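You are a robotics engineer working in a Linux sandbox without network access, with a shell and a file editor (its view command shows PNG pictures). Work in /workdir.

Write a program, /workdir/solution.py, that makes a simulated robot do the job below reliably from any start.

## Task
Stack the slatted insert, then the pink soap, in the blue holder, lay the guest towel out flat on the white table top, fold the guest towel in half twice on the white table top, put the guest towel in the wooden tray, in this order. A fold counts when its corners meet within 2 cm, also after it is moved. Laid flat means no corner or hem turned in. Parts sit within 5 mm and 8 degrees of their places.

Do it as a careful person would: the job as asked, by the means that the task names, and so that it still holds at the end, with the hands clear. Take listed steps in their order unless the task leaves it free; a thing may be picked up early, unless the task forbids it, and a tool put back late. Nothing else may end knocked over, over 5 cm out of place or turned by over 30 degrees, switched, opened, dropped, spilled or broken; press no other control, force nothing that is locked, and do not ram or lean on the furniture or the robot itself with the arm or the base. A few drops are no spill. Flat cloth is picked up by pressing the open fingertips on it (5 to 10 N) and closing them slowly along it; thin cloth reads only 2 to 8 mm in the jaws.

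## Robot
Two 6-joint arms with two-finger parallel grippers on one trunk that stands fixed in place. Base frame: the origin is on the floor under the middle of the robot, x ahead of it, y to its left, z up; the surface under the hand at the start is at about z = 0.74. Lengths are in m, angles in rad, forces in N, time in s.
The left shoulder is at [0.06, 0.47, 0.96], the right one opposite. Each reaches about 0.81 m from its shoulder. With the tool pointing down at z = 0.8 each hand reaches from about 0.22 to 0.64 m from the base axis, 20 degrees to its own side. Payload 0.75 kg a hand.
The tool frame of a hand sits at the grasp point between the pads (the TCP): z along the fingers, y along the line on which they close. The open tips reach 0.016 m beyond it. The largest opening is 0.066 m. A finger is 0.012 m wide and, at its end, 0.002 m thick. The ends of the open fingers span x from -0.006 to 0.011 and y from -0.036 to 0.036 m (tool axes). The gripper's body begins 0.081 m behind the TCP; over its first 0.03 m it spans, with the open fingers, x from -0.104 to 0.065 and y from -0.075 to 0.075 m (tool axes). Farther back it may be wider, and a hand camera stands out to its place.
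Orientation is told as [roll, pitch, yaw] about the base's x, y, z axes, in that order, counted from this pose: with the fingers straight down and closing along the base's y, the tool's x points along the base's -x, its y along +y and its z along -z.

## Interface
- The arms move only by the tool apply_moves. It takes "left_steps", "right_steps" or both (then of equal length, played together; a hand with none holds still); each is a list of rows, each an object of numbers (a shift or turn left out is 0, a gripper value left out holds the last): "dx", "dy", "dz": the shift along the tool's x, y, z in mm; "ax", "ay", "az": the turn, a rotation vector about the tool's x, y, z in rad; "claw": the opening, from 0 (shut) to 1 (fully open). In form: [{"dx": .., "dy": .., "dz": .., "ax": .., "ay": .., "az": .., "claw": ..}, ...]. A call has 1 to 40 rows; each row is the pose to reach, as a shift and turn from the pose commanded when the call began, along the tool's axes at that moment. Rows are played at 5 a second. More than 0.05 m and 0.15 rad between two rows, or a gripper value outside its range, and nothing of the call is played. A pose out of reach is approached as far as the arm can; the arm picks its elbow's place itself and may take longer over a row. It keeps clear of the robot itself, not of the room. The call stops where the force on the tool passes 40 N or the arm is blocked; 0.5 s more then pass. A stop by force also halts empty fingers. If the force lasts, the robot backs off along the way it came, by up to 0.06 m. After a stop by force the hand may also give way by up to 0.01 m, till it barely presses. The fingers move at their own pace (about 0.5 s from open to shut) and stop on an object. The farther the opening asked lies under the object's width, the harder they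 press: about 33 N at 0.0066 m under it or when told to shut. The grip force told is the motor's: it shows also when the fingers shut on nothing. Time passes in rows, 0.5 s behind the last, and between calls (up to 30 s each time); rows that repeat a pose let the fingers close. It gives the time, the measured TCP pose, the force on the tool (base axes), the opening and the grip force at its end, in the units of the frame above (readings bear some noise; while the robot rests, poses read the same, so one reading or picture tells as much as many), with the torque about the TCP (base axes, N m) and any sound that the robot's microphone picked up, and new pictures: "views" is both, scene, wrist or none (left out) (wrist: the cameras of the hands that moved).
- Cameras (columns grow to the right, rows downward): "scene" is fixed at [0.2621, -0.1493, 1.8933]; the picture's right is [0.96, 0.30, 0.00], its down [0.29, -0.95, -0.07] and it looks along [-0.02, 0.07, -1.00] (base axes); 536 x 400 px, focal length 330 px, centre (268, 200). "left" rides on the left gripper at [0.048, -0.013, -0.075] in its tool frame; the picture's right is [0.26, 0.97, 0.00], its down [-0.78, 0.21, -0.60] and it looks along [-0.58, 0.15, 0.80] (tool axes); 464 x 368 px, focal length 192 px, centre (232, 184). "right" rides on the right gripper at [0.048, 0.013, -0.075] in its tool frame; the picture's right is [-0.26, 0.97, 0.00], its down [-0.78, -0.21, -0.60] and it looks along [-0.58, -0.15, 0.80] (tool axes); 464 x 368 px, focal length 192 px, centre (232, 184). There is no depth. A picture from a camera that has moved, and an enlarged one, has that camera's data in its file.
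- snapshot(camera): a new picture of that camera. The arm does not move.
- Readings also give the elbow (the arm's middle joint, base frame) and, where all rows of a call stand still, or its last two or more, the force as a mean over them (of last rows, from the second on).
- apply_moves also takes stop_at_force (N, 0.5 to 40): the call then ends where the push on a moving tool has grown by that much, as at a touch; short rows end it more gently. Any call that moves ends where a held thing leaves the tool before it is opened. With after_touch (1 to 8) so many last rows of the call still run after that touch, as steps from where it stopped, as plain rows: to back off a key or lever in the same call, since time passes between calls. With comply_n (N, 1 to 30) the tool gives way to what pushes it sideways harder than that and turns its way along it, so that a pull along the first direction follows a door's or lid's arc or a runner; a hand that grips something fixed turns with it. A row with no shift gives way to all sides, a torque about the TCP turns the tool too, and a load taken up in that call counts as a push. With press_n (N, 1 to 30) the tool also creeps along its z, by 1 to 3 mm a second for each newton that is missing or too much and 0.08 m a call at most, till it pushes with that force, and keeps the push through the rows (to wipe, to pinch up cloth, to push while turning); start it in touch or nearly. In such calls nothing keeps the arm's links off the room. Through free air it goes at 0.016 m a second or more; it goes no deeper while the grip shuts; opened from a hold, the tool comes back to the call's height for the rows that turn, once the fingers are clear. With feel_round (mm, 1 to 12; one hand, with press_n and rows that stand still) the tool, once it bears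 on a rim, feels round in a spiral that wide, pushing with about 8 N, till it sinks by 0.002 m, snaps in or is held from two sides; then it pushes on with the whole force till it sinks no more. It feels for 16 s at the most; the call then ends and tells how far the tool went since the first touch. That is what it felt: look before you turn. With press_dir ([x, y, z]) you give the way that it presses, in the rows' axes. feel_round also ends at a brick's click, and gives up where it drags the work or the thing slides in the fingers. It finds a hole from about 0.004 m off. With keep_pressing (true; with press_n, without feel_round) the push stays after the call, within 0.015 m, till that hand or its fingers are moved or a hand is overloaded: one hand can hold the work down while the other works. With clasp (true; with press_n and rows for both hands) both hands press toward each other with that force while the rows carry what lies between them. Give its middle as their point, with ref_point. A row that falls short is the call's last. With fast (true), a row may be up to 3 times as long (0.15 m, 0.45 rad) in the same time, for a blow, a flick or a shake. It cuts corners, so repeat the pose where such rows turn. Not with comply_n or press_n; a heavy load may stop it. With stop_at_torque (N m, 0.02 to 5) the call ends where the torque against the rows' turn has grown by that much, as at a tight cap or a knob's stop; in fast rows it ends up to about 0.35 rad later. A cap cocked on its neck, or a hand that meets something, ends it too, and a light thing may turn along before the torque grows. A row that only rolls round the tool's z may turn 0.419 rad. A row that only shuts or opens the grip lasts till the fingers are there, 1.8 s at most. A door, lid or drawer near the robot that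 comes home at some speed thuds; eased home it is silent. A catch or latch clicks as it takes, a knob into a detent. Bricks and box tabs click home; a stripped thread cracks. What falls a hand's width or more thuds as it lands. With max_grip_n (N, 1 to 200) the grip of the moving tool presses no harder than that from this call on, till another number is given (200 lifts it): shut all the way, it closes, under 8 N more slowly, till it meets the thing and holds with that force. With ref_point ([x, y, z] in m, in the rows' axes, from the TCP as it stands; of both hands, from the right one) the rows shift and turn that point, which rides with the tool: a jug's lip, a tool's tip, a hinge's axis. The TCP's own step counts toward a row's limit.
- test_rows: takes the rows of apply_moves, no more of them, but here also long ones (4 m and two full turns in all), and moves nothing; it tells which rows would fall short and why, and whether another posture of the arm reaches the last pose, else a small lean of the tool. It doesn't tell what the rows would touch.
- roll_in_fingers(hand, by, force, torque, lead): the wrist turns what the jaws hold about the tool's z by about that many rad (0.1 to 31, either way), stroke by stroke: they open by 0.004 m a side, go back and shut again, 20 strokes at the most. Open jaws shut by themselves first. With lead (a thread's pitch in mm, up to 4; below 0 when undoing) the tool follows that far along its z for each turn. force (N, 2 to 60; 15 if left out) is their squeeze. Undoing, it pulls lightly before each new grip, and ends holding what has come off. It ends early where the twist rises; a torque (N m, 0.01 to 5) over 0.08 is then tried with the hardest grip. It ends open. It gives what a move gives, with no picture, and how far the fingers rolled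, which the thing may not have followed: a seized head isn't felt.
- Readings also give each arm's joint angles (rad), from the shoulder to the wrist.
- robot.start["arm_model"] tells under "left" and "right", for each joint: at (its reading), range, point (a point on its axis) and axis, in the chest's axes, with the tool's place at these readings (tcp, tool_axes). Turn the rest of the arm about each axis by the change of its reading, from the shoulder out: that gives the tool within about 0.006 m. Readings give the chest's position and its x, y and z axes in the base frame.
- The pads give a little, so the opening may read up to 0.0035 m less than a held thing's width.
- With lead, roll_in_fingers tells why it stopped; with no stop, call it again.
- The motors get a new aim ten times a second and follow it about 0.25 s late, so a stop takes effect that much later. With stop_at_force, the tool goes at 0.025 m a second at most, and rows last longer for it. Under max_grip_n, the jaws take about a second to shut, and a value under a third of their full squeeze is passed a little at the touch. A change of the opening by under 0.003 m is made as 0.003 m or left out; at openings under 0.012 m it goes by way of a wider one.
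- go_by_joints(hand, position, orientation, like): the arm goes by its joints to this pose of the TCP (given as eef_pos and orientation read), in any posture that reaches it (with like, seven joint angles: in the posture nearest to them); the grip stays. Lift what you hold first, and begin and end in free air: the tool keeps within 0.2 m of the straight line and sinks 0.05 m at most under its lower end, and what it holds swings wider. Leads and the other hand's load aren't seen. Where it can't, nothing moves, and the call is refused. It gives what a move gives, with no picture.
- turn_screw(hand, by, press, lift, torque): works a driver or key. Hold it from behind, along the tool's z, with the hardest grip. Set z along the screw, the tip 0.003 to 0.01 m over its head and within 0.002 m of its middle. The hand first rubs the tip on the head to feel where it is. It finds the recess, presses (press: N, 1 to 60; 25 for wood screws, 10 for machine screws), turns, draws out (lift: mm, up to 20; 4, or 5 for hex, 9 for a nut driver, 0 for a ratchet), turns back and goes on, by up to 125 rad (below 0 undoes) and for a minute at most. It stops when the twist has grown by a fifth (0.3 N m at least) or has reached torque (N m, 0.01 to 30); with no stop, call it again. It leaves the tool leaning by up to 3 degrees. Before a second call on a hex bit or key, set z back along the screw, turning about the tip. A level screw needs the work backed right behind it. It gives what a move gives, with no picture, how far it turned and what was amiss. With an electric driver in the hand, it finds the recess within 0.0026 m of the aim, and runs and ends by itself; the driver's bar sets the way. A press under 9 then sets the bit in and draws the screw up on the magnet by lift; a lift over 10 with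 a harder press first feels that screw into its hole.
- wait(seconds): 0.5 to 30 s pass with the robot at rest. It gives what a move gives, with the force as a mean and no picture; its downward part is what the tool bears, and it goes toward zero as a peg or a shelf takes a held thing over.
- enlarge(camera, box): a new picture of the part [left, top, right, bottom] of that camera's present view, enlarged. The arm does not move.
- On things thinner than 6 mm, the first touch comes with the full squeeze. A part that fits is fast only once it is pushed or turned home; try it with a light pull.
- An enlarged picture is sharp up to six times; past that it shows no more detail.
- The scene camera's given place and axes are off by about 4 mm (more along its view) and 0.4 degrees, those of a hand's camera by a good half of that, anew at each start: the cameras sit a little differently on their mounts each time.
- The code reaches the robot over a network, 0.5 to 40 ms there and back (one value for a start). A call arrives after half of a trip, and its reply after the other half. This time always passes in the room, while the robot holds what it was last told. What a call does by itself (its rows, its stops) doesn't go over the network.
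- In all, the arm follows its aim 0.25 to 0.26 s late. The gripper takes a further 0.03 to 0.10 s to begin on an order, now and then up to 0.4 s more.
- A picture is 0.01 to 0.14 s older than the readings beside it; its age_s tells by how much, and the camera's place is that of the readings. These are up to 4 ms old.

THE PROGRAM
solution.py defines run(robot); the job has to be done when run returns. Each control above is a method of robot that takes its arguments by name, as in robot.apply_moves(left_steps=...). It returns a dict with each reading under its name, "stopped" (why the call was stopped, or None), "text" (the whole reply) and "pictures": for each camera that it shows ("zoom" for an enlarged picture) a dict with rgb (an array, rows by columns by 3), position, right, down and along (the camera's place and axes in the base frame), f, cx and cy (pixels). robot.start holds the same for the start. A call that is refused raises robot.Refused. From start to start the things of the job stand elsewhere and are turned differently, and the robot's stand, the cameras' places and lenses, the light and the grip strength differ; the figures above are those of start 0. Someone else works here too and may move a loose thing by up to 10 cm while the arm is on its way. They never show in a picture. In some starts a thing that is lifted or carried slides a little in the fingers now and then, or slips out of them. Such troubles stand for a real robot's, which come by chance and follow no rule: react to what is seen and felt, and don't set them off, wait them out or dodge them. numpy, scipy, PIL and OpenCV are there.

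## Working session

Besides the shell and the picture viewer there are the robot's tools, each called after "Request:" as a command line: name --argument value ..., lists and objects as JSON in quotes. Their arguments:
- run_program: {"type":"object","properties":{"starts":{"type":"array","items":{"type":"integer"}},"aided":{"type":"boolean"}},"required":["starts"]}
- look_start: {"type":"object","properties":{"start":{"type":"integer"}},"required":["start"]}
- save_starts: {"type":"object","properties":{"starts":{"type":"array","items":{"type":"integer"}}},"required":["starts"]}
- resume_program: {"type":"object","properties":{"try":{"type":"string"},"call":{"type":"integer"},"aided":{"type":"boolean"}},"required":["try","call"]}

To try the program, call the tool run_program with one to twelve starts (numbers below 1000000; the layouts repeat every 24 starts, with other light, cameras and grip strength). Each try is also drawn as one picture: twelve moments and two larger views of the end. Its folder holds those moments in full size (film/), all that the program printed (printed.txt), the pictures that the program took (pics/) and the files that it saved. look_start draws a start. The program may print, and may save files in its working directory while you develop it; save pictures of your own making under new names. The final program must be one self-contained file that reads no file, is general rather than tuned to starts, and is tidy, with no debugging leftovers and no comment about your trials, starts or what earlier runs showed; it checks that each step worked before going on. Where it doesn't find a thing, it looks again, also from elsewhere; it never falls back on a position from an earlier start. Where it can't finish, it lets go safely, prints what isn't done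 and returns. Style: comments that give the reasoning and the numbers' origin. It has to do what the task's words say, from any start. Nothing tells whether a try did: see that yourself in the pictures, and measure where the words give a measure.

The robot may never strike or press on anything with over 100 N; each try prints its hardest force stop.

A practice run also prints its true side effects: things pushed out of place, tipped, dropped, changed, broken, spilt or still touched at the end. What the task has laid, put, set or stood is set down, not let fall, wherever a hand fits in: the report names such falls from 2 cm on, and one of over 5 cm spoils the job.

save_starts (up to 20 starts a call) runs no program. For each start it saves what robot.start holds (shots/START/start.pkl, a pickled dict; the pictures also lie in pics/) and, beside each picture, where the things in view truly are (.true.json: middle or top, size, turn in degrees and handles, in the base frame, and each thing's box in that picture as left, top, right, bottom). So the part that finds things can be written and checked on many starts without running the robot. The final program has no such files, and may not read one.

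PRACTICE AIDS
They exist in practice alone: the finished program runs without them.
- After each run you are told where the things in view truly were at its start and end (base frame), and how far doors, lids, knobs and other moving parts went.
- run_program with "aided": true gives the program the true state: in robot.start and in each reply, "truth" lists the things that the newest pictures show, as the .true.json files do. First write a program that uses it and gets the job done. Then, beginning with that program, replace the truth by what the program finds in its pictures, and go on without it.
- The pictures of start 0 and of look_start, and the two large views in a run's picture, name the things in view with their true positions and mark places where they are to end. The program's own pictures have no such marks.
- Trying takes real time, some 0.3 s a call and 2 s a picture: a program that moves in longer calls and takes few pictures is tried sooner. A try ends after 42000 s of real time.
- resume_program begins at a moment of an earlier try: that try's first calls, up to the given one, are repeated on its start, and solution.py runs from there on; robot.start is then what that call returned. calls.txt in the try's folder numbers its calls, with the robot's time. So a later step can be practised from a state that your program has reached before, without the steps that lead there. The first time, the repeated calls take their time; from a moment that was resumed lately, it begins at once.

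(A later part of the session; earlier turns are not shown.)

```bash
cd /workdir; cat dev/parts/5_towel.py dev/parts/6_main.py
```

```text
# ------------------------------------------------------------------ the towel

Tip = namedtuple('Tip', 'xy inward angle')
HALF_SPAN = 0.185  # of the hands on a long side: taut enough to hang flat, and too slack to draw a ridge in the hem
CORNER_DEPTH = 0.015  # a pinch nearer to the corner loses it, a deeper one leaves a kink


def tips(cloth):
    """The corners of an outline that are sharper than 115 degrees, judged over 25 mm to either side."""
    outline = cloth.outline
    back, ahead = np.roll(outline, 12, 0) - outline, np.roll(outline, -12, 0) - outline
    angles = np.arctan2(cross(ahead, back), np.sum(ahead * back, 1)) % (2 * np.pi)
    sharpest = np.min([np.roll(angles, k) for k in range(-12, 13)], 0)
    return [Tip(outline[k], heading(ahead[k]) + angles[k] / 2, angles[k])
            for k in np.flatnonzero((angles == sharpest) & (angles < 2.0))]


def hem_contrast(cloth, a, b):
    """How clearly an edge shows along the middle of the way from a to about b, where it shows least."""
    share, normal = np.linspace(0.3, 0.7, 30)[:, None], across(heading(b - a))
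    bows, skews = (g.reshape(-1, 1, 1) for g in np.meshgrid(np.linspace(-0.012, 0.012, 9), np.linspace(-0.03, 0.03, 21)))
    lines = a + share * (b - a) + (4 * share * (1 - share) * bows + share * skews) * normal
    light = [cloth.view.sample(cloth.view.light, lines + normal * side, cloth.z) for side in (-0.003, 0, 0.003)]
    return np.nan_to_num(np.ptp(np.reshape(light, (3, -1, 6, 5)).mean(3), axis=0)).min(1).max()


def lies_flat(cloth):
    """Whether the outline is the whole rectangle: full in area, with no side short and no corner missing."""
    corners = quadrangle(cloth.outline)
    sides = np.linalg.norm(np.roll(corners, -1, 0) - corners, axis=1)
    missing = cKDTree(cloth.outline).query(corners)[0]
    log('  sides', mm(sides), mm(missing))  #D
    return (area(cloth.outline) > 0.96 * TOWEL_LENGTH * TOWEL_WIDTH and missing.max() < 0.010 and
            np.all(sides > np.tile([TOWEL_LENGTH - 0.018, TOWEL_WIDTH - 0.008], 2)))


def lies_folded(cloth, folds):
    """Whether the outline has the size of so many clean folds. Corners that miss each other add
    half of the miss to the size across the crease, and all of it to the size along the crease."""
    _, length, width = bounding_box(cloth.outline)
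    least, most = {1: ((0.385, 0.125), (0.416, 0.155)), 2: ((0.180, 0.125), (0.215, 0.165))}[folds]
    return least[0] < length < most[0] and least[1] < width < most[1] and area(cloth.outline) > 0.85 * length * width


def nipping_pose(xy, z, way, gap):
    """Pointing along a way as flatly as the gripper's body allows, one finger over the other, with the lower tip at that place."""
    half, lean = gap / 2 + 0.002, 0.9
    return pose(xy + along(way) * half * np.cos(lean), z + half * np.sin(lean), way - np.pi / 2, along(way) * lean)


class Towel:
    """Spreads, folds and stows the towel. It is worked with its long sides along y, where both hands reach it."""

    def __init__(self, arms, eyes):
        self.arms, self.eyes = arms, eyes
        self.tray = eyes.find(['tray'], ['tray'])['tray']
        self.middle = max(shell('tray', self.tray, 0)[:, 1].max() + TOWEL_LENGTH / 2 + 0.03, 0.0)
        self.near = max(0.255, eyes.near_edge + 0.012)  # nearer than that, the grippers would meet the robot's platform
        self.stack = None  # where the holder stands
        self.last_held = None
        self.folds = 0
        self.facing = 0.0  # about where the open end of the twice folded towel points
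        log('zone', self.middle, self.near, eyes.left_edge)  #D

    def needs(self, holder, slack=0.0):
        """Whether a holder at that spot would be in the way of the fingers round the flat towel, or of the towel drawn to the left."""
        x, y, _ = shell('holder', holder, 0).min(0) + slack
        return x < (self.near + 0.33 if y < self.middle + 0.26 else 0.52)

    def sight_tray(self):
        """Ties the right hand to the map by the tray, from two sides, as cloth is too vague for a first tie."""
        self.tray = self.eyes.find(['tray'], ['tray'])['tray']
        near_end = self.tray[:2] - along(wrap(self.tray[2], np.pi)) * 0.09
        for yaw in (0.0, 1.6):
            self.eyes.hover(RIGHT, pose(near_end, 0, yaw), 'tray', self.tray, height=0.13)
        return True

    def leaning_forward(self, hand, p):
        """The pose, leaning as far as the reach asks in the one way that keeps the fingertips level; or None."""
        leaned = (p + np.r_[0, 0, 0, 0, along(p[3]) * lean] for lean in np.arange(0, 0.7, 0.05))
        return next((q for q in leaned if reachable(hand, shifted(q, *-self.arms.bias[hand][6:]))), None)

    def pinching_pose(self, hand, tip):
        """Front towards the cloth, closing across the corner; where the reach asks for it, the hand
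        turns away from its shoulder by up to 0.8 rad. None if that is not enough."""
        xy = tip.xy + along(tip.inward) * CORNER_DEPTH
        out = azimuth(hand, xy)
        if xy[0] < 0.24 or dist(xy, self.stack) < 0.09:
            return None
        yaws = out + np.linspace(np.clip(wrap(tip.inward - out), -2.7, 2.7), 0, 20)
        poses = (self.leaning_forward(hand, pose(xy, TABLE_Z, yaw)) for yaw in yaws if abs(wrap(yaw - tip.inward)) < 0.8)
        return next((p for p in poses if p is not None), None)

    def approach(self, cloth, poses, gap):
        """Ties the hands to the cloth from above: a camera that leans far sees the edge too glancingly."""
        arms = self.arms
        over = {h: pose(p[:2] - p[4:] * 0.03, p[2] + 0.06, p[3], p[4:] / 3) for h, p in poses.items()}
        arms.move({h: [at_height(p, max(min(arms.aim[h][2], 0.90), 0.83)), p] for h, p in over.items()}, gap=gap)
        for h, p in poses.items():
            self.eyes.tie_to_cloth(h, cloth, p)

    def pinch(self, cloth, poses, layers=1):
        """Presses the open fingertips down, closes them, and makes sure that they hold cloth. A second
        layer comes along only with the full opening and a press that keeps it from sliding under the first."""
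        arms, (gap, force, least) = self.arms, (0.059, 6.0, 0.0015) if layers == 1 else (OPEN, 12.0, 0.007)
        self.approach(cloth, poses, gap)
        arms.move({h: shifted(p, dz=0.03) for h, p in poses.items()}, step=0.015)
        arms.move({h: shifted(p, dz=0.007 + 0.011 * np.linalg.norm(p[4:])) for h, p in poses.items()}, step=0.005)
        arms.bear(poses, force)
        log('  pinch', *[(h[0], mm(p), mm(arms.where(h) - p)[:3], arms.reply[h + '_contact_force'][2]) for h, p in poses.items()])  #D
        arms.jaws(poses, 0.0)
        arms.move({h: shifted(arms.aim[h], dz=0.02) for h in poses}, step=0.01)
        log('  gaps', mm([arms.gap(h) * 10 for h in poses]))  #D
        if any(arms.gap(h) < least for h in poses):
            raise Setback('the pinch did not take the cloth')

    def abreast(self, path, toe, half=HALF_SPAN):
        """Takes both hands side by side through some (x, z), their fronts turned inward by toe."""
        self.arms.move({h: [pose([x, self.middle + half * SIDE[h]], z, -toe * SIDE[h]) for x, z in path] for h in HANDS})

    def release(self, hands=HANDS):
        arms, hands = self.arms, sorted(self.arms.holding & set(hands))
        self.last_held = np.mean([arms.aim[h][:2] for h in hands], 0)
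        arms.move({h: at_height(arms.aim[h], min(arms.aim[h][2], 0.775)) for h in hands}, step=0.01)
        arms.jaws(hands, 0.04)
        arms.move({h: shifted(arms.aim[h], dz=0.04) for h in hands}, step=0.01)

    def join_in(self, hand, choose):
        """While one hand holds on, the other pinches the tip that choose finds in a new picture. False if there is none."""
        for _ in range(3):
            self.arms.park([hand])
            cloth = self.eyes.cloth(TABLE_Z + LAYER)
            check_cloth(cloth)  #D
            tip = cloth and choose(cloth)
            p = tip and self.pinching_pose(hand, tip)
            if p is None:
                break
            with suppress(Setback):
                self.pinch(cloth, {hand: p})
                return True
            self.arms.jaws([hand], OPEN)
        return False

    def take_diagonal(self, cloth):
        """Hangs the towel from a tip and draws it along the table. What trails last is a true corner, and if it lies
        a diagonal away (0.48, less the pinch and some slack), so is the held tip: then the right hand takes it too."""
        arms, middle = self.arms, cloth.outline.mean(0)
        away_from = middle if self.last_held is None else self.last_held
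        found = sorted(tips(cloth), key=lambda tip: -dist(tip.xy, away_from))
        choices = ((h, self.pinching_pose(h, tip)) for h in HANDS for tip in found + [Tip(middle, azimuth(h, middle), 0)])
        hand, p = next(((h, p) for h, p in choices if p is not None), (None, None))
        if hand is None:
            raise Setback('the towel is out of reach')
        self.last_held = p[:2]
        self.pinch(cloth, {hand: p})
        if hand == RIGHT:  # it can only bring the towel over to the left hand
            arms.move({RIGHT: [pose(p, 1.25, 1.2), pose([0.34, 0.0], 1.25, 1.2), pose([0.36, 0.16], 0.79, 1.2)]})
            return False
        path = [(0.34, 0.10, 1.25), (0.32, -0.11, 1.25), (0.32, -0.11, 1.22), (0.35, 0.12, 1.06), (0.39, 0.44, 0.80)]
        arms.move({LEFT: [pose((p[:2] + middle) / 2, 1.05, (p[3] - np.pi / 2) / 2)] + [pose(q, q[2], -np.pi / 2) for q in path]})

        def tail(drawn):
            tip = min(tips(drawn), key=lambda t: t.xy[1], default=None)
            log('  span', tip and (mm(dist(tip.xy, arms.aim[LEFT])), mm(tip.xy), mm(tip.angle)))  #D
            return tip if tip and dist(tip.xy, arms.aim[LEFT]) > 0.44 else None

        return self.join_in(RIGHT, tail)

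    def top_peak(self, cloth, hands):
        """Of the two corners that show when the diagonal is laid out, the one on the upper flap, and the hand nearer to it.
        Its long hem shows all the way to the other hand; lifting the lower flap instead would drape the upper one over it."""
        best = 0.065, None, None  # the weave alone gives up to 0.055
        for hand in hands:
            partner = self.arms.aim[OTHER[hand]][:2]
            for tip in tips(cloth):
                if abs(dist(tip.xy, partner) - TOWEL_LENGTH + 0.02) < 0.025 and abs(tip.xy[0] - partner[0]) > 0.13:
                    contrast = hem_contrast(cloth, tip.xy, partner)
                    log('  peak', hand, mm(tip.xy), mm(dist(tip.xy, partner)), mm(tip.angle), contrast, self.pinching_pose(hand, tip) is not None)  #D
                    if contrast > best[0] and tip.angle < 1.9:
                        best = contrast, hand, tip
        return best[1:]

    def take_long_side(self):
        """Goes from a hold on the diagonal to one on a long side. The lays start with a nearly level stretch
        that brushes the hanging corners back; laying the other way brings the other flap to the top."""
        inward = [(0.45, 1.08), (0.56, 1.06), (0.56, 0.97), (0.51, 0.915), (0.39, 0.895), (0.265, 0.775)]
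        outward = [(0.33, 1.08), (0.26, 1.06), (0.26, 0.97), (0.30, 0.915), (0.39, 0.90), (0.52, 0.775)]
        for path in (inward, outward) * 2:
            self.abreast([(x + self.near - 0.255, z) for x, z in path], np.pi / 2, half=0.222)
            cloth = self.eyes.cloth(TABLE_Z + LAYER)
            check_cloth(cloth)  #D
            hand, tip = self.top_peak(cloth, HANDS) if cloth else (None, None)
            if tip and self.pinching_pose(hand, tip) is not None:
                self.release([hand])
                return self.join_in(hand, lambda laid: self.top_peak(laid, [hand])[1])
        return False

    def lay_out(self, inward):
        """Hangs the towel from the long side that the hands hold, and draws it onto the table behind them."""
        path = [(0.18, 0.95), (0.29, 1.04), (0.29, 1.04), (0.29, 0.99), (0.16, 0.94), (0.02, 0.77), (0.01, 0.752)]
        if inward:
            self.abreast([(self.near + x, z) for x, z in path], np.pi / 4)
        else:
            self.abreast([(self.near + 0.28 - x, z) for x, z in path], 3 * np.pi / 4)

    def side_to_lay_from(self, cloth):
        """For a towel that is nearly open: pinching poses for a long side with two clean corners, and whether it is the near
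        one. What was just held is the likelier to be curled, so the other is preferred, unless its hem is tucked under."""
        choices, middle = [], cloth.outline.mean(0)
        full_width = bounding_box(cloth.outline)[2] > TOWEL_WIDTH - 0.008
        for a, b in combinations(sorted(tips(cloth), key=lambda tip: -tip.xy[1]), 2):
            centre = (a.xy + b.xy) / 2
            if abs(dist(a.xy, b.xy) - TOWEL_LENGTH + 0.008) < 0.018 and dist(centre, middle) > 0.08 and a.xy[1] - b.xy[1] > 0.25:
                poses = {LEFT: self.pinching_pose(LEFT, a), RIGHT: self.pinching_pose(RIGHT, b)}
                log('  pair', mm(a.xy), mm(b.xy), mm(dist(a.xy, b.xy)), a.angle, b.angle, [p is not None for p in poses.values()])  #D
                if all(p is not None for p in poses.values()):
                    fresh = self.last_held is None or dist(centre, self.last_held) > 0.1
                    choices.append((fresh == full_width, poses, centre[0] < middle[0]))
        return max(choices, key=lambda choice: choice[0], default=(0, None, None))[1:]

    def spread(self, cloth):
        poses, near = self.side_to_lay_from(cloth) if area(cloth.outline) > 0.72 * TOWEL_LENGTH * TOWEL_WIDTH else (None, None)
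        if poses:
            self.pinch(cloth, poses)
            self.lay_out(inward=near)
        elif self.take_diagonal(cloth) and self.take_long_side():
            self.lay_out(inward=True)
        self.release()

    def far_corners(self, cloth):
        _, _, right, left = quadrangle(cloth.outline)
        back = heading(right - left) - np.pi / 2
        poses = {h: self.pinching_pose(h, Tip(xy, back + SIDE[h] * np.pi / 4, 0)) for h, xy in zip(HANDS, (left, right))}
        return poses if all(p is not None for p in poses.values()) else None

    def corner_ahead(self, hand):
        """The corner of the lower layer, which a hand's camera sees just beyond the corner that the hand holds."""
        view, aim = self.eyes.view(hand), self.arms.aim[hand]
        edge = np.vstack(view.contours('towel') + [np.zeros((0, 2))])
        seen = view.ground(edge, TABLE_Z + LAYER) - aim[:2]
        seen = seen[(seen[:, 0] > 0.005) & (np.linalg.norm(seen, axis=1) < 0.2)]
        if len(seen) < 20:
            raise Setback('the lower layer does not show')
        return aim[:2] + seen[np.argmax(seen @ [1, SIDE[hand]])]

    def fold_lengthwise(self, cloth, poses):
        """Lifts the far side, lays the lower half down as it hangs, and doubles back over it. A side that is
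        simply turned over rolls its hem and springs out by 4 cm; this way the hem stays flat."""
        arms, toe = self.arms, 1.9
        self.pinch(cloth, poses)
        path = [(0.225, 0.82), (0.17, 1.03), (0.30, 1.03), (0.30, 1.03), (0.29, 1.0), (0.26, 0.985), (0.15, 0.98), (0.10, 0.93), (0.08, 0.90)]
        self.abreast([(self.near + x, z) for x, z in path], toe)
        for stages in ([(-0.118, 0.89), (-0.108, 0.85), (-0.07, 0.82), (-0.05, 0.80)], [(-0.025, 0.775), (-0.005, 0.756)]):
            lower = {h: self.corner_ahead(h) for h in HANDS}
            log('  lower', mm(list(lower.values())), mm(corners())); _S['z'] = corners()[..., -1]  #D
            middle = (lower[LEFT][1] + lower[RIGHT][1]) / 2
            arms.move({h: [pose([lower[h][0] + x, middle + HALF_SPAN * SIDE[h]], z, -toe * SIDE[h]) for x, z in stages]
                       for h in HANDS}, step=0.015)
        self.release()

    def fold_across(self, cloth):
        """Pinches both layers at the middle of the strip's left end, draws the strip to where the left hand
        reaches its other end too, and turns it over like a page, the hand pitching along with the cloth."""
        arms = self.arms
        near_left, near_right, far_right, far_left = quadrangle(cloth.outline)
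        left, right = (near_left + far_left) / 2, (near_right + far_right) / 2
        way = heading(right - left)

        def on_strip(end, ahead, z, pitch):  # 6 mm to the free side, which is the flatter one
            return pose(end + along(way) * ahead + across(way) * 0.006, z, way, along(way) * pitch)

        self.pinch(cloth, {LEFT: on_strip(left, 0.018, TABLE_Z + 0.006, 0.8)}, layers=2)
        way, right = -np.pi / 2, np.array([0.39, 0.11])
        arms.move({LEFT: [on_strip(left, -0.03, 0.78, 0.7), on_strip(right, -0.34, 0.86, 0.4)]})
        drawn = self.eyes.cloth(cloth.z)
        check_cloth(drawn)  #D
        if drawn is None:
            raise Setback('the strip does not show')
        near_left, near_right, far_right, far_left = quadrangle(drawn.outline[drawn.outline[:, 1] < drawn.outline[:, 1].min() + 0.12])
        right, way = (near_right + far_right) / 2, heading(far_right - near_right) - np.pi / 2
        log('  end', mm(right), way, arms.gap(LEFT))  #D
        # Let go 35 mm short, the pleat between the fingers springs open and the end lands on the other.
        arms.move({LEFT: [on_strip(right, *stage) for stage in
                          ((-0.30, 0.88, 0.3), (-0.20, 0.89, -0.2), (-0.12, 0.86, -0.5), (-0.035, 0.79, -0.65))]})
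        log('  low', mm(arms.where(LEFT) - arms.aim[LEFT]))  #D
        arms.jaws([LEFT], OPEN)
        arms.move({LEFT: on_strip(right, 0.0, 0.84, -0.45)}, step=0.01)
        arms.move({LEFT: on_strip(right, -0.03, 0.92, 0.0)})

    def shove(self, hand, cloth, goal):
        """Slides and turns the folded towel under 3 N from the open fingertips; its layers cling together and keep their places."""
        arms, spot = self.arms, bounding_box(cloth.outline)[0]
        turn = wrap(goal[2] - self.open_end(spot))
        yaw = azimuth(hand, spot) - turn / 2
        self.approach(cloth, {hand: pose(spot, TABLE_Z + 0.02, yaw)}, OPEN)
        arms.move({hand: pose(spot, TABLE_Z + 0.028, yaw)}, step=0.006)
        arms.bear([hand], 3.0)
        arms.move({hand: pose(goal, arms.aim[hand][2], yaw + turn)}, step=0.008, force=3.0)
        self.facing = goal[2]
        arms.move({hand: shifted(arms.aim[hand], dz=0.05)}, step=0.015)

    def open_end(self, spot):
        """The heading from the second crease to the end where the four corners lie."""
        return self.facing + wrap(spot[2] - self.facing, np.pi)

    def nip(self, cloth, crease, way):
        """Slides the lower finger under the two creases and brings the upper one down on them."""
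        arms, gap = self.arms, 0.05
        before = nipping_pose(crease - along(way) * 0.025, TABLE_Z + 0.005, way, gap)
        arms.move({RIGHT: pose(before, 0.92, before[3], before[4:] / 3)})
        self.approach(cloth, {RIGHT: before}, gap)
        arms.move({RIGHT: shifted(before, dz=0.025)}, step=0.015)
        arms.move({RIGHT: before}, step=0.006)
        arms.settle(RIGHT)
        arms.bear([RIGHT], 0.5)
        table = TABLE_Z + 0.005 + arms.aim[RIGHT][2] - before[2]
        for depth in (0.016, 0.028):
            inside = crease + along(way) * depth
            arms.creep(RIGHT, nipping_pose(inside, table, way, gap), gap)
            for narrower in (0.038, 0.026, 0.016):  # by stages, so that the lower tip stays where it is
                arms.move({RIGHT: nipping_pose(inside, table + 0.002, way, narrower)}, step=0.003, gap=narrower)
            arms.jaws([RIGHT], 0.0)
            log('  nip', arms.gap(RIGHT) * 1000)  #D
            if arms.gap(RIGHT) > 0.0075:  # one crease reads 5 mm, both read 9 to 11
                return
        raise Setback('the jaws did not take all four layers')

    def carry(self, cloth):
        """Draws the towel by its creased long side low over the tray's rim; lifted clear, it would sag and bunch."""
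        arms, (spot, _, width) = self.arms, bounding_box(cloth.outline)
        end, ahead = self.open_end(spot), 0.015  # the open end drags more, so the grip is that much nearer to it
        self.nip(cloth, spot[:2] - across(end) * width / 2 + along(end) * ahead, end + np.pi / 2)
        arms.move({RIGHT: at_height(arms.aim[RIGHT], 0.805)}, step=0.015)
        self.tray = self.eyes.survey('scene', ['tray']).get('tray', self.tray)  # it may have been moved meanwhile
        axis = wrap(self.tray[2], np.pi)

        def over_tray(leftward, z, lean=0.9):
            return pose(self.tray[:2] + along(axis) * ahead + across(axis) * leftward, z, axis, across(axis) * lean)

        arms.move({RIGHT: over_tray(0.17, 0.805)}, step=0.015)
        log('  nip', arms.gap(RIGHT) * 1000)  #D
        if arms.gap(RIGHT) < 0.0055:
            raise Setback('the towel has slipped')
        arms.move({RIGHT: [over_tray(-0.03, 0.80), over_tray(-0.053, 0.775, 0.7)]}, step=0.012)
        arms.jaws([RIGHT], 0.03)
        arms.move({RIGHT: [over_tray(-0.08, 0.80, 0.7), over_tray(-0.10, 0.88, 0.4)]}, step=0.015)

    def step(self):
        """Takes the next step that the towel's look calls for. True once it is seen to lie folded in the tray."""
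        cloth = self.eyes.find_cloth(TABLE_Z + LAYER * (1 + self.folds))
        flat = lies_flat(cloth)
        rel(self.folds)  #D
        if self.folds and not lies_folded(cloth, self.folds):
            self.folds = 0
        if self.folds == 2:
            return self.stow(cloth)
        poses = flat and self.far_corners(cloth)
        if self.folds == 1:
            self.fold_across(cloth)
            self.folds, self.facing = 2, -np.pi / 2
        elif poses:
            self.fold_lengthwise(cloth, poses)
            self.folds = 1
        else:
            self.spread(cloth)
        return False

    def stow(self, cloth):
        self.tray = self.eyes.find(['tray'], ['tray'])['tray']
        spot, axis = bounding_box(cloth.outline)[0], wrap(self.tray[2], np.pi)
        extent = abs((cloth.outline - self.tray[:2]) @ np.array([along(axis), across(axis)]).T).max(0)
        log('  extent', mm(extent), mm(wrap(spot[2] - axis, np.pi)))  #D
        if np.all(extent < np.array(SHAPES['tray'][:2]) / 2 - 0.006):  # inside its 6 mm walls
            return True
        # Both hands reach the start of the carry, and the flat-lying gripper, 15 cm long, fits between towel and tray.
        start = np.r_[0.40, max(0.04, self.tray[1] + (0.34 + (0.40 - self.tray[0]) * np.sin(axis)) / np.cos(axis)), axis / 2]
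        beside = (spot - self.tray)[:2] @ across(axis)
        if abs(beside) < 0.07:
            self.shove(RIGHT, cloth, np.r_[self.tray[:2], axis])
        elif abs(wrap(self.open_end(spot) - start[2])) > 0.4 or spot[1] > start[1] + 0.03 or beside < 0.31:
            self.shove(LEFT if spot[1] > 0 else RIGHT, cloth, start)
        else:
            self.carry(cloth)
        return False
# ------------------------------------------------------------------ the job

def persist(arms, step, tries):
    """Repeats a step till it sees its work done."""
    for _ in range(tries):
        try:
            if step():
                return True
        except (Setback, arms.robot.Refused) as setback:
            print('Setback:', setback)
            log('SETBACK', setback)  #D
            arms.let_go()
    return False


def work(arms):
    """Does the stages in their order, and gives the names of those that are not done."""
    eyes = Eyes(arms)
    towel = Towel(arms, eyes)
    stack = Stack(arms, eyes, towel)
    _S.update(arms=arms, objs=[eyes, towel, stack])  #D
    stages = [('the insert in the holder', lambda: stack.seat('insert'), 12),
              ('the soap on the insert', lambda: stack.seat('soap'), 12),
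              ('sighting the tray', towel.sight_tray, 4),
              ('the towel laid out, folded twice and in the tray', towel.step, 30)]
    undone = [name for name, *_ in dropwhile(lambda stage: persist(arms, *stage[1:]), stages)]
    report()  #D
    if not persist(arms, stack.bring_home, 4):
        undone.append('the holder back where it stood')
    report()  #D
    if not undone and not persist(arms, lambda: stack.seat('soap', 0.0047), 4):
        undone.append('the soap still in its place')
    return undone


def run(robot):
    robot = spy(robot)  #D
    arms = Arms(robot)
    try:
        undone = work(arms)
    except (Setback, robot.Refused) as setback:
        undone = [f'the job ({setback})']
    arms.let_go()
    print('Not done: ' + '; '.join(undone) if undone else 'Done.')
```

```bash
cd /workdir; cat dev/parts/4_stack.py
```

```text
# ------------------------------------------------------------------ holder, insert and soap

OVER_RIM = TABLE_Z + SHAPES['holder'].height + 0.002  # fingertips that open any lower wedge in the holder and lift it


def mismatch(a, b):
    """Distance and angle between two spots of things that look the same when turned end for end."""
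    return dist(a, b), abs(wrap(a[2] - b[2], np.pi))


def grasp_pose(thing, spot, floor):
    """Upright, closing across the short side. The holder is as wide as the open jaws, so it is taken by its wall."""
    wall = 0.031 if thing == 'holder' else 0.0
    z = floor + (0.006 if thing == 'soap' else 0.008)
    return pose(spot[:2] + across(spot[2]) * wall, z if floor == TABLE_Z else max(z, OVER_RIM), spot[2])


def astray(shift, turn):
    """The cost of a holder that stands so far from home: 1 for about half of the 5 cm or 30 degrees allowed."""
    return (shift / 0.025) ** 2 + (wrap(turn, np.pi) / 0.2) ** 2


def plan_push(holder, home, left_edge, spare=0.0):
    """The best single push towards home, with both fingertips square against one side: its cost, poses and opening.
    The holder follows the hand along an arc, or aslant, as long as the line of force runs between the fingertips."""
    lean = 0.4  # the fingers widen upwards; leaning, they stay off the soap
    side, slant, turn, length = (g.reshape(-1, 1) for g in np.meshgrid(
        range(4), np.linspace(-0.4, 0.4, 9), np.linspace(-1.2, 1.2, 25), dist(holder, home) * np.linspace(0.3, 1.1, 9)))
    depth, gap = np.where(side % 2, 0.033, 0.046), np.where(side % 2, 0.054, 0.040)  # the flat part of each side
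    line = depth * np.tan(abs(slant)) + 0.04 ** 2 * abs(turn) / length  # its friction acts about 4 cm from its middle
    share = np.linspace(0, 1, 7)
    first = holder[2] + side * np.pi / 2
    middles = holder[:2, None, None] + along(first + slant + turn * share / 2) * length * share * np.sinc(turn * share / 2 / np.pi)
    yaws = first + turn * share
    fingers = middles - along(yaws) * (depth + 0.005)
    wrists = fingers - along(yaws) * ((WRIST_TO_TCP + TIP) * np.sin(lean) + 0.015 * (share == 0))
    wall = left_edge + 0.075  # the wall is 14 cm beyond the table, and the wrist 5 cm thick
    barred = (np.hypot(*wrists - SHOULDER[LEFT][:2, None, None]) > STRETCH + 0.012 - spare) | (wrists[1] > wall - spare)
    strain = line[:, 0] / (gap[:, 0] / 2 - 0.006)
    costs = astray(np.hypot(*middles[..., -1] - home[:2, None]), holder[2] + turn[:, 0] - home[2]) + strain ** 2
    costs[barred.any(1) | (strain > 1)] = np.inf
    k = np.argmin(costs)
    unwound = yaws[k] - yaws[k, 0] + easy_yaw(LEFT, holder, yaws[k, 0])
    return costs[k], [pose(xy, TABLE_Z + 0.008, yaw, along(yaw) * lean) for xy, yaw in zip(fingers[:, k].T, unwound)], gap[k, 0]


class Stack:
    """Builds the stack with the left hand, which must stand upright to seat a part. Where the holder is too far
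    for that, or in the towel's way, it is borrowed: set down elsewhere while empty, and pushed home afterwards."""

    def __init__(self, arms, eyes, towel):
        self.arms, self.eyes, self.towel = arms, eyes, towel
        self.home, self.borrowed = None, False  # where the holder stood when a hand first touched it
        self.grid = eyes.grid[::2, ::2].reshape(-1, 2)

    @staticmethod
    def beyond(xy):
        """How far a place lies outside the reach of the upright left hand, with 15 mm to spare for its bias."""
        return np.linalg.norm(xy[..., :2] - SHOULDER[LEFT][:2], axis=-1) - (STRETCH - 0.015)

    def crowding(self, thing, spot, starts, ends):
        """By how much a thing would come too near to others on each of some straight ways."""
        radius = np.hypot(*SHAPES[thing][:2]) / 2
        clutter = self.eyes.clutter()
        clutter = clutter[np.linalg.norm(clutter - spot[:2], axis=1) > radius + 0.02]  # its top is seen displaced
        return np.array([max(radius + 0.015 - off_segment(clutter, a, b).min(), 0) for a, b in zip(starts, ends)])

    def free_spot(self, thing, spot, clear_of):
        """The nearest free place in reach and clear of another spot; for a thing that must slide there, the way must be free too."""
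        places = self.grid[(self.beyond(self.grid) < -0.015) & (np.linalg.norm(self.grid - clear_of[:2], axis=1) > 0.12)]
        cost = np.linalg.norm(places - spot[:2], axis=1) + 20 * self.crowding(thing, spot, places, places)
        if self.beyond(spot) > 0.01:
            cost += 5 * self.crowding(thing, spot, [spot[:2]] * len(places), places)
        return np.r_[places[np.argmin(cost)], spot[2]]

    def berth(self, holder):
        """The spot to stack at: in reach, free, out of the towel's way, and so turned that one push takes the holder home."""
        places = self.grid[(self.beyond(self.grid) < 0) & (self.grid[:, 1] < self.eyes.left_edge - 0.07)]
        spots = [np.r_[p, self.home[2] + turn] for p in places[places[:, 0] > 0.54] for turn in np.linspace(-1.2, 1.2, 9)]
        spots = np.array([s for s in spots if not self.towel.needs(s)])
        costs = [plan_push(s, self.home, self.eyes.left_edge, spare=0.025)[0] + 5 * dist(s, self.home) for s in spots]
        return spots[np.argmin(costs + 50 * self.crowding('holder', holder, spots[:, :2], spots[:, :2]))]

    def slide(self, thing, spot, goal, top):
        """Draws a thing over the table with two fingertips on its top, which a leaning hand can do from afar."""
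        arms, hand = self.arms, min(HANDS, key=lambda h: max(dist(SHOULDER[h], spot), dist(SHOULDER[h], goal)))
        yaw = azimuth(hand, spot)
        start, end = (within_reach(hand, pose(s, top, yaw, along(yaw) * 0.2)) for s in (spot, goal))
        log('slide', thing, hand, start, end)  #D
        self.eyes.hover(hand, start, thing, spot)
        self.borrowed |= thing == 'holder'
        arms.move({hand: [shifted(start, dz=0.035), shifted(start, dz=0.012)]}, step=0.006, gap=0.025)
        arms.bear([hand], 2.0)
        arms.move({hand: at_height(end, arms.aim[hand][2])}, step=0.008, force=2.0)
        arms.move({hand: shifted(arms.aim[hand], dz=0.03)}, step=0.01)

    def carry(self, thing, spots, goal, seat=None):
        """Lifts a thing just clear of the others, so that a slip is no fall, and sets it down at a spot or in its seat."""
        arms, spot = self.arms, spots[thing].copy()
        floor = floor_under(thing, spot, spots)
        spot[2] = azimuth(LEFT, spot) + np.pi / 2 + wrap(spot[2] - azimuth(LEFT, spot) - np.pi / 2, np.pi)  # near wall
        turn = wrap(goal[2] - spot[2], np.pi)
        grasp, place = grasp_pose(thing, spot, floor), grasp_pose(thing, np.r_[goal[:2], spot[2] + turn], TABLE_Z)
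        grasp[3] = easy_yaw(LEFT, (spot + goal) / 2, spot[2] + turn / 2, np.pi) - turn / 2
        place[3] = grasp[3] + turn
        log('carry', thing, spot, goal)  #D
        from_afar = seat and dist(spot, goal) > 0.04
        if from_afar:  # what is held will hide most of the holder, so the hand is tied to it while still empty
            self.eyes.hover(LEFT, place, 'holder', goal)
        bias_at_holder = arms.bias[LEFT]
        self.eyes.hover(LEFT, grasp, thing, spot, floor)
        self.borrowed |= thing == 'holder'
        arms.move({LEFT: shifted(grasp, dz=0.028)}, step=0.01, gap=0.025 if thing == 'holder' else OPEN)
        arms.settle(LEFT)
        arms.move({LEFT: grasp}, step=0.005)
        arms.settle(LEFT)
        arms.jaws([LEFT], 0.0)
        width, taken_at = arms.gap(LEFT), arms.where(LEFT)[2]
        log('  gap', width, 'z', mm(taken_at - floor), arms.reply['left_contact_force'])  #D
        if abs(width - (0.005 if thing == 'holder' else SHAPES[thing].width)) > 0.004:
            raise Setback(f'the jaws did not close on the {thing}')
        place[2] = taken_at - floor + (seat or TABLE_Z)
        heap = self.eyes.whole['scene'].sample(self.eyes.whole['scene'].mask('towel'), np.linspace(spot[:2], goal[:2]))
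        height = taken_at - floor + TABLE_Z + (0.09 if np.nansum(heap) > 2 else 0.05 if thing == 'holder' else 0.04)
        arms.move({LEFT: at_height(grasp, height)}, step=0.01)
        if from_afar:
            arms.bias[LEFT] = bias_at_holder
            aside = across(place[3]) * np.copysign(0.085, across(place[3]) @ (SHOULDER[LEFT][:2] - goal[:2]))
            arms.move({LEFT: at_height(shifted(place, *aside + along(place[3]) * 0.015), height)}, step=0.02)
            footprint = goal[:2] + 0.8 * (shell('holder', goal, 0)[:, :2] - goal[:2])
            log('  bare', self.eyes.view(LEFT).bare(footprint).mean())  #D
            if self.eyes.view(LEFT).bare(footprint).mean() > 0.15:
                raise Setback('the holder is not where it was')
        arms.move({LEFT: at_height(place, height)}, step=0.02)
        arms.move({LEFT: shifted(place, dz=0.014)}, step=0.005)
        arms.settle(LEFT)
        if seat:  # the part may have slid in the fingers
            hand = arms.where(LEFT)
            held, score = self.eyes.view(LEFT).fit(thing, hand[[0, 1, 3]], seat + hand[2] - place[2])
            log('  held', held is not None and mm(np.r_[held[:2] - hand[:2], wrap(held[2] - hand[3], np.pi)]), round(score, 2))  #D
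            if score > 0.55 and dist(held, hand) < 0.025:
                place = shifted(place, *hand[:2] - held[:2])
                arms.move({LEFT: shifted(place, dz=0.012)}, step=0.005)
                arms.settle(LEFT)
        arms.move({LEFT: at_height(place, max(place[2], OVER_RIM if seat else 0))}, step=0.004)
        log('  down', mm(arms.where(LEFT) - place), arms.gap(LEFT), arms.reply['left_contact_force'])  #D
        arms.jaws([LEFT], width + 0.014)
        if arms.gap(LEFT) < width + 0.011:  # the tips have met the holder's walls after all
            log('  WEDGED', arms.gap(LEFT))  #D
            arms.jaws([LEFT], width + 0.002)
        arms.move({LEFT: shifted(arms.aim[LEFT], dz=0.04)}, step=0.008)

    def seat(self, part, play=0.0035):
        """Takes the next step towards seating a part. True once it is seen to sit."""
        spots = self.eyes.find(['holder', part])
        holder = self.towel.stack = spots['holder']
        offset, angle = mismatch(spots[part], holder)
        if offset < play and angle < play * 26:  # the task's 5 mm and 8 degrees, less what a picture may be off
            return True
        thing, goal, site = part, holder, holder
        if offset > 0.04 and (self.beyond(holder) > 0.01 or self.towel.needs(holder, slack=0.01)):
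            self.home = self.home if self.borrowed else holder
            site = self.berth(holder)
            thing, goal = 'holder', site
            for other in {part, 'soap'} & set(spots):
                if dist(spots[other], site) < 0.095:
                    thing, goal = other, self.free_spot(other, spots[other], site)
        if thing == 'holder' and part == 'soap':  # the insert in it leaves no room for a finger, but takes it along
            self.slide(thing, holder, goal, SEAT['soap'])
        elif self.beyond(spots[thing]) > (0.02 if offset < 0.04 else 0.01):
            top = SEAT['insert'] if thing == 'holder' else TABLE_Z + SHAPES[thing].height
            self.slide(thing, spots[thing], self.free_spot(thing, spots[thing], site), top)
        elif goal is not holder:
            self.carry(thing, spots, goal)
        else:  # the insert has some play, and the soap is to sit in the middle of both
            under = spots.get('insert', holder) if part == 'soap' else holder
            self.carry(part, spots, np.r_[holder[:2] + np.clip(under[:2] - holder[:2], -0.003, 0.003) / 2, holder[2]], SEAT[part])
        return False

    def bring_home(self):
        """Pushes a borrowed holder back. True once it is seen well inside the 5 cm and 30 degrees that are allowed."""
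        if not self.borrowed:
            return True
        arms, spots = self.arms, self.eyes.find(['holder'])
        holder = spots['holder']
        offset, angle = mismatch(holder, self.home)
        if offset < 0.04 and angle < 0.42:
            return True
        cost, path, gap = plan_push(holder, self.home, self.eyes.left_edge)
        if cost > astray(offset, angle):
            raise Setback('no push would bring the holder nearer to where it stood')
        start, end = (shifted(p, *along(p[3]) * -0.015) for p in (path[0], path[-1]))
        log('push', holder, self.home, cost, start, end, gap)  #D
        top = next(thing for thing in ('soap', 'insert', 'holder') if thing in spots and dist(spots[thing], holder) < 0.04)
        self.eyes.hover(LEFT, pose(holder, 0, start[3]), top, spots[top], SEAT.get(top, TABLE_Z), height=0.085)
        arms.move({LEFT: [shifted(start, *-start[4:] * 0.08, 0.08), shifted(start, dz=0.02)]}, step=0.015, gap=gap)
        arms.settle(LEFT)
        arms.move({LEFT: [start] + path + [end, shifted(end, *-end[4:] * 0.05, 0.05)]}, step=0.006)
        return False
```

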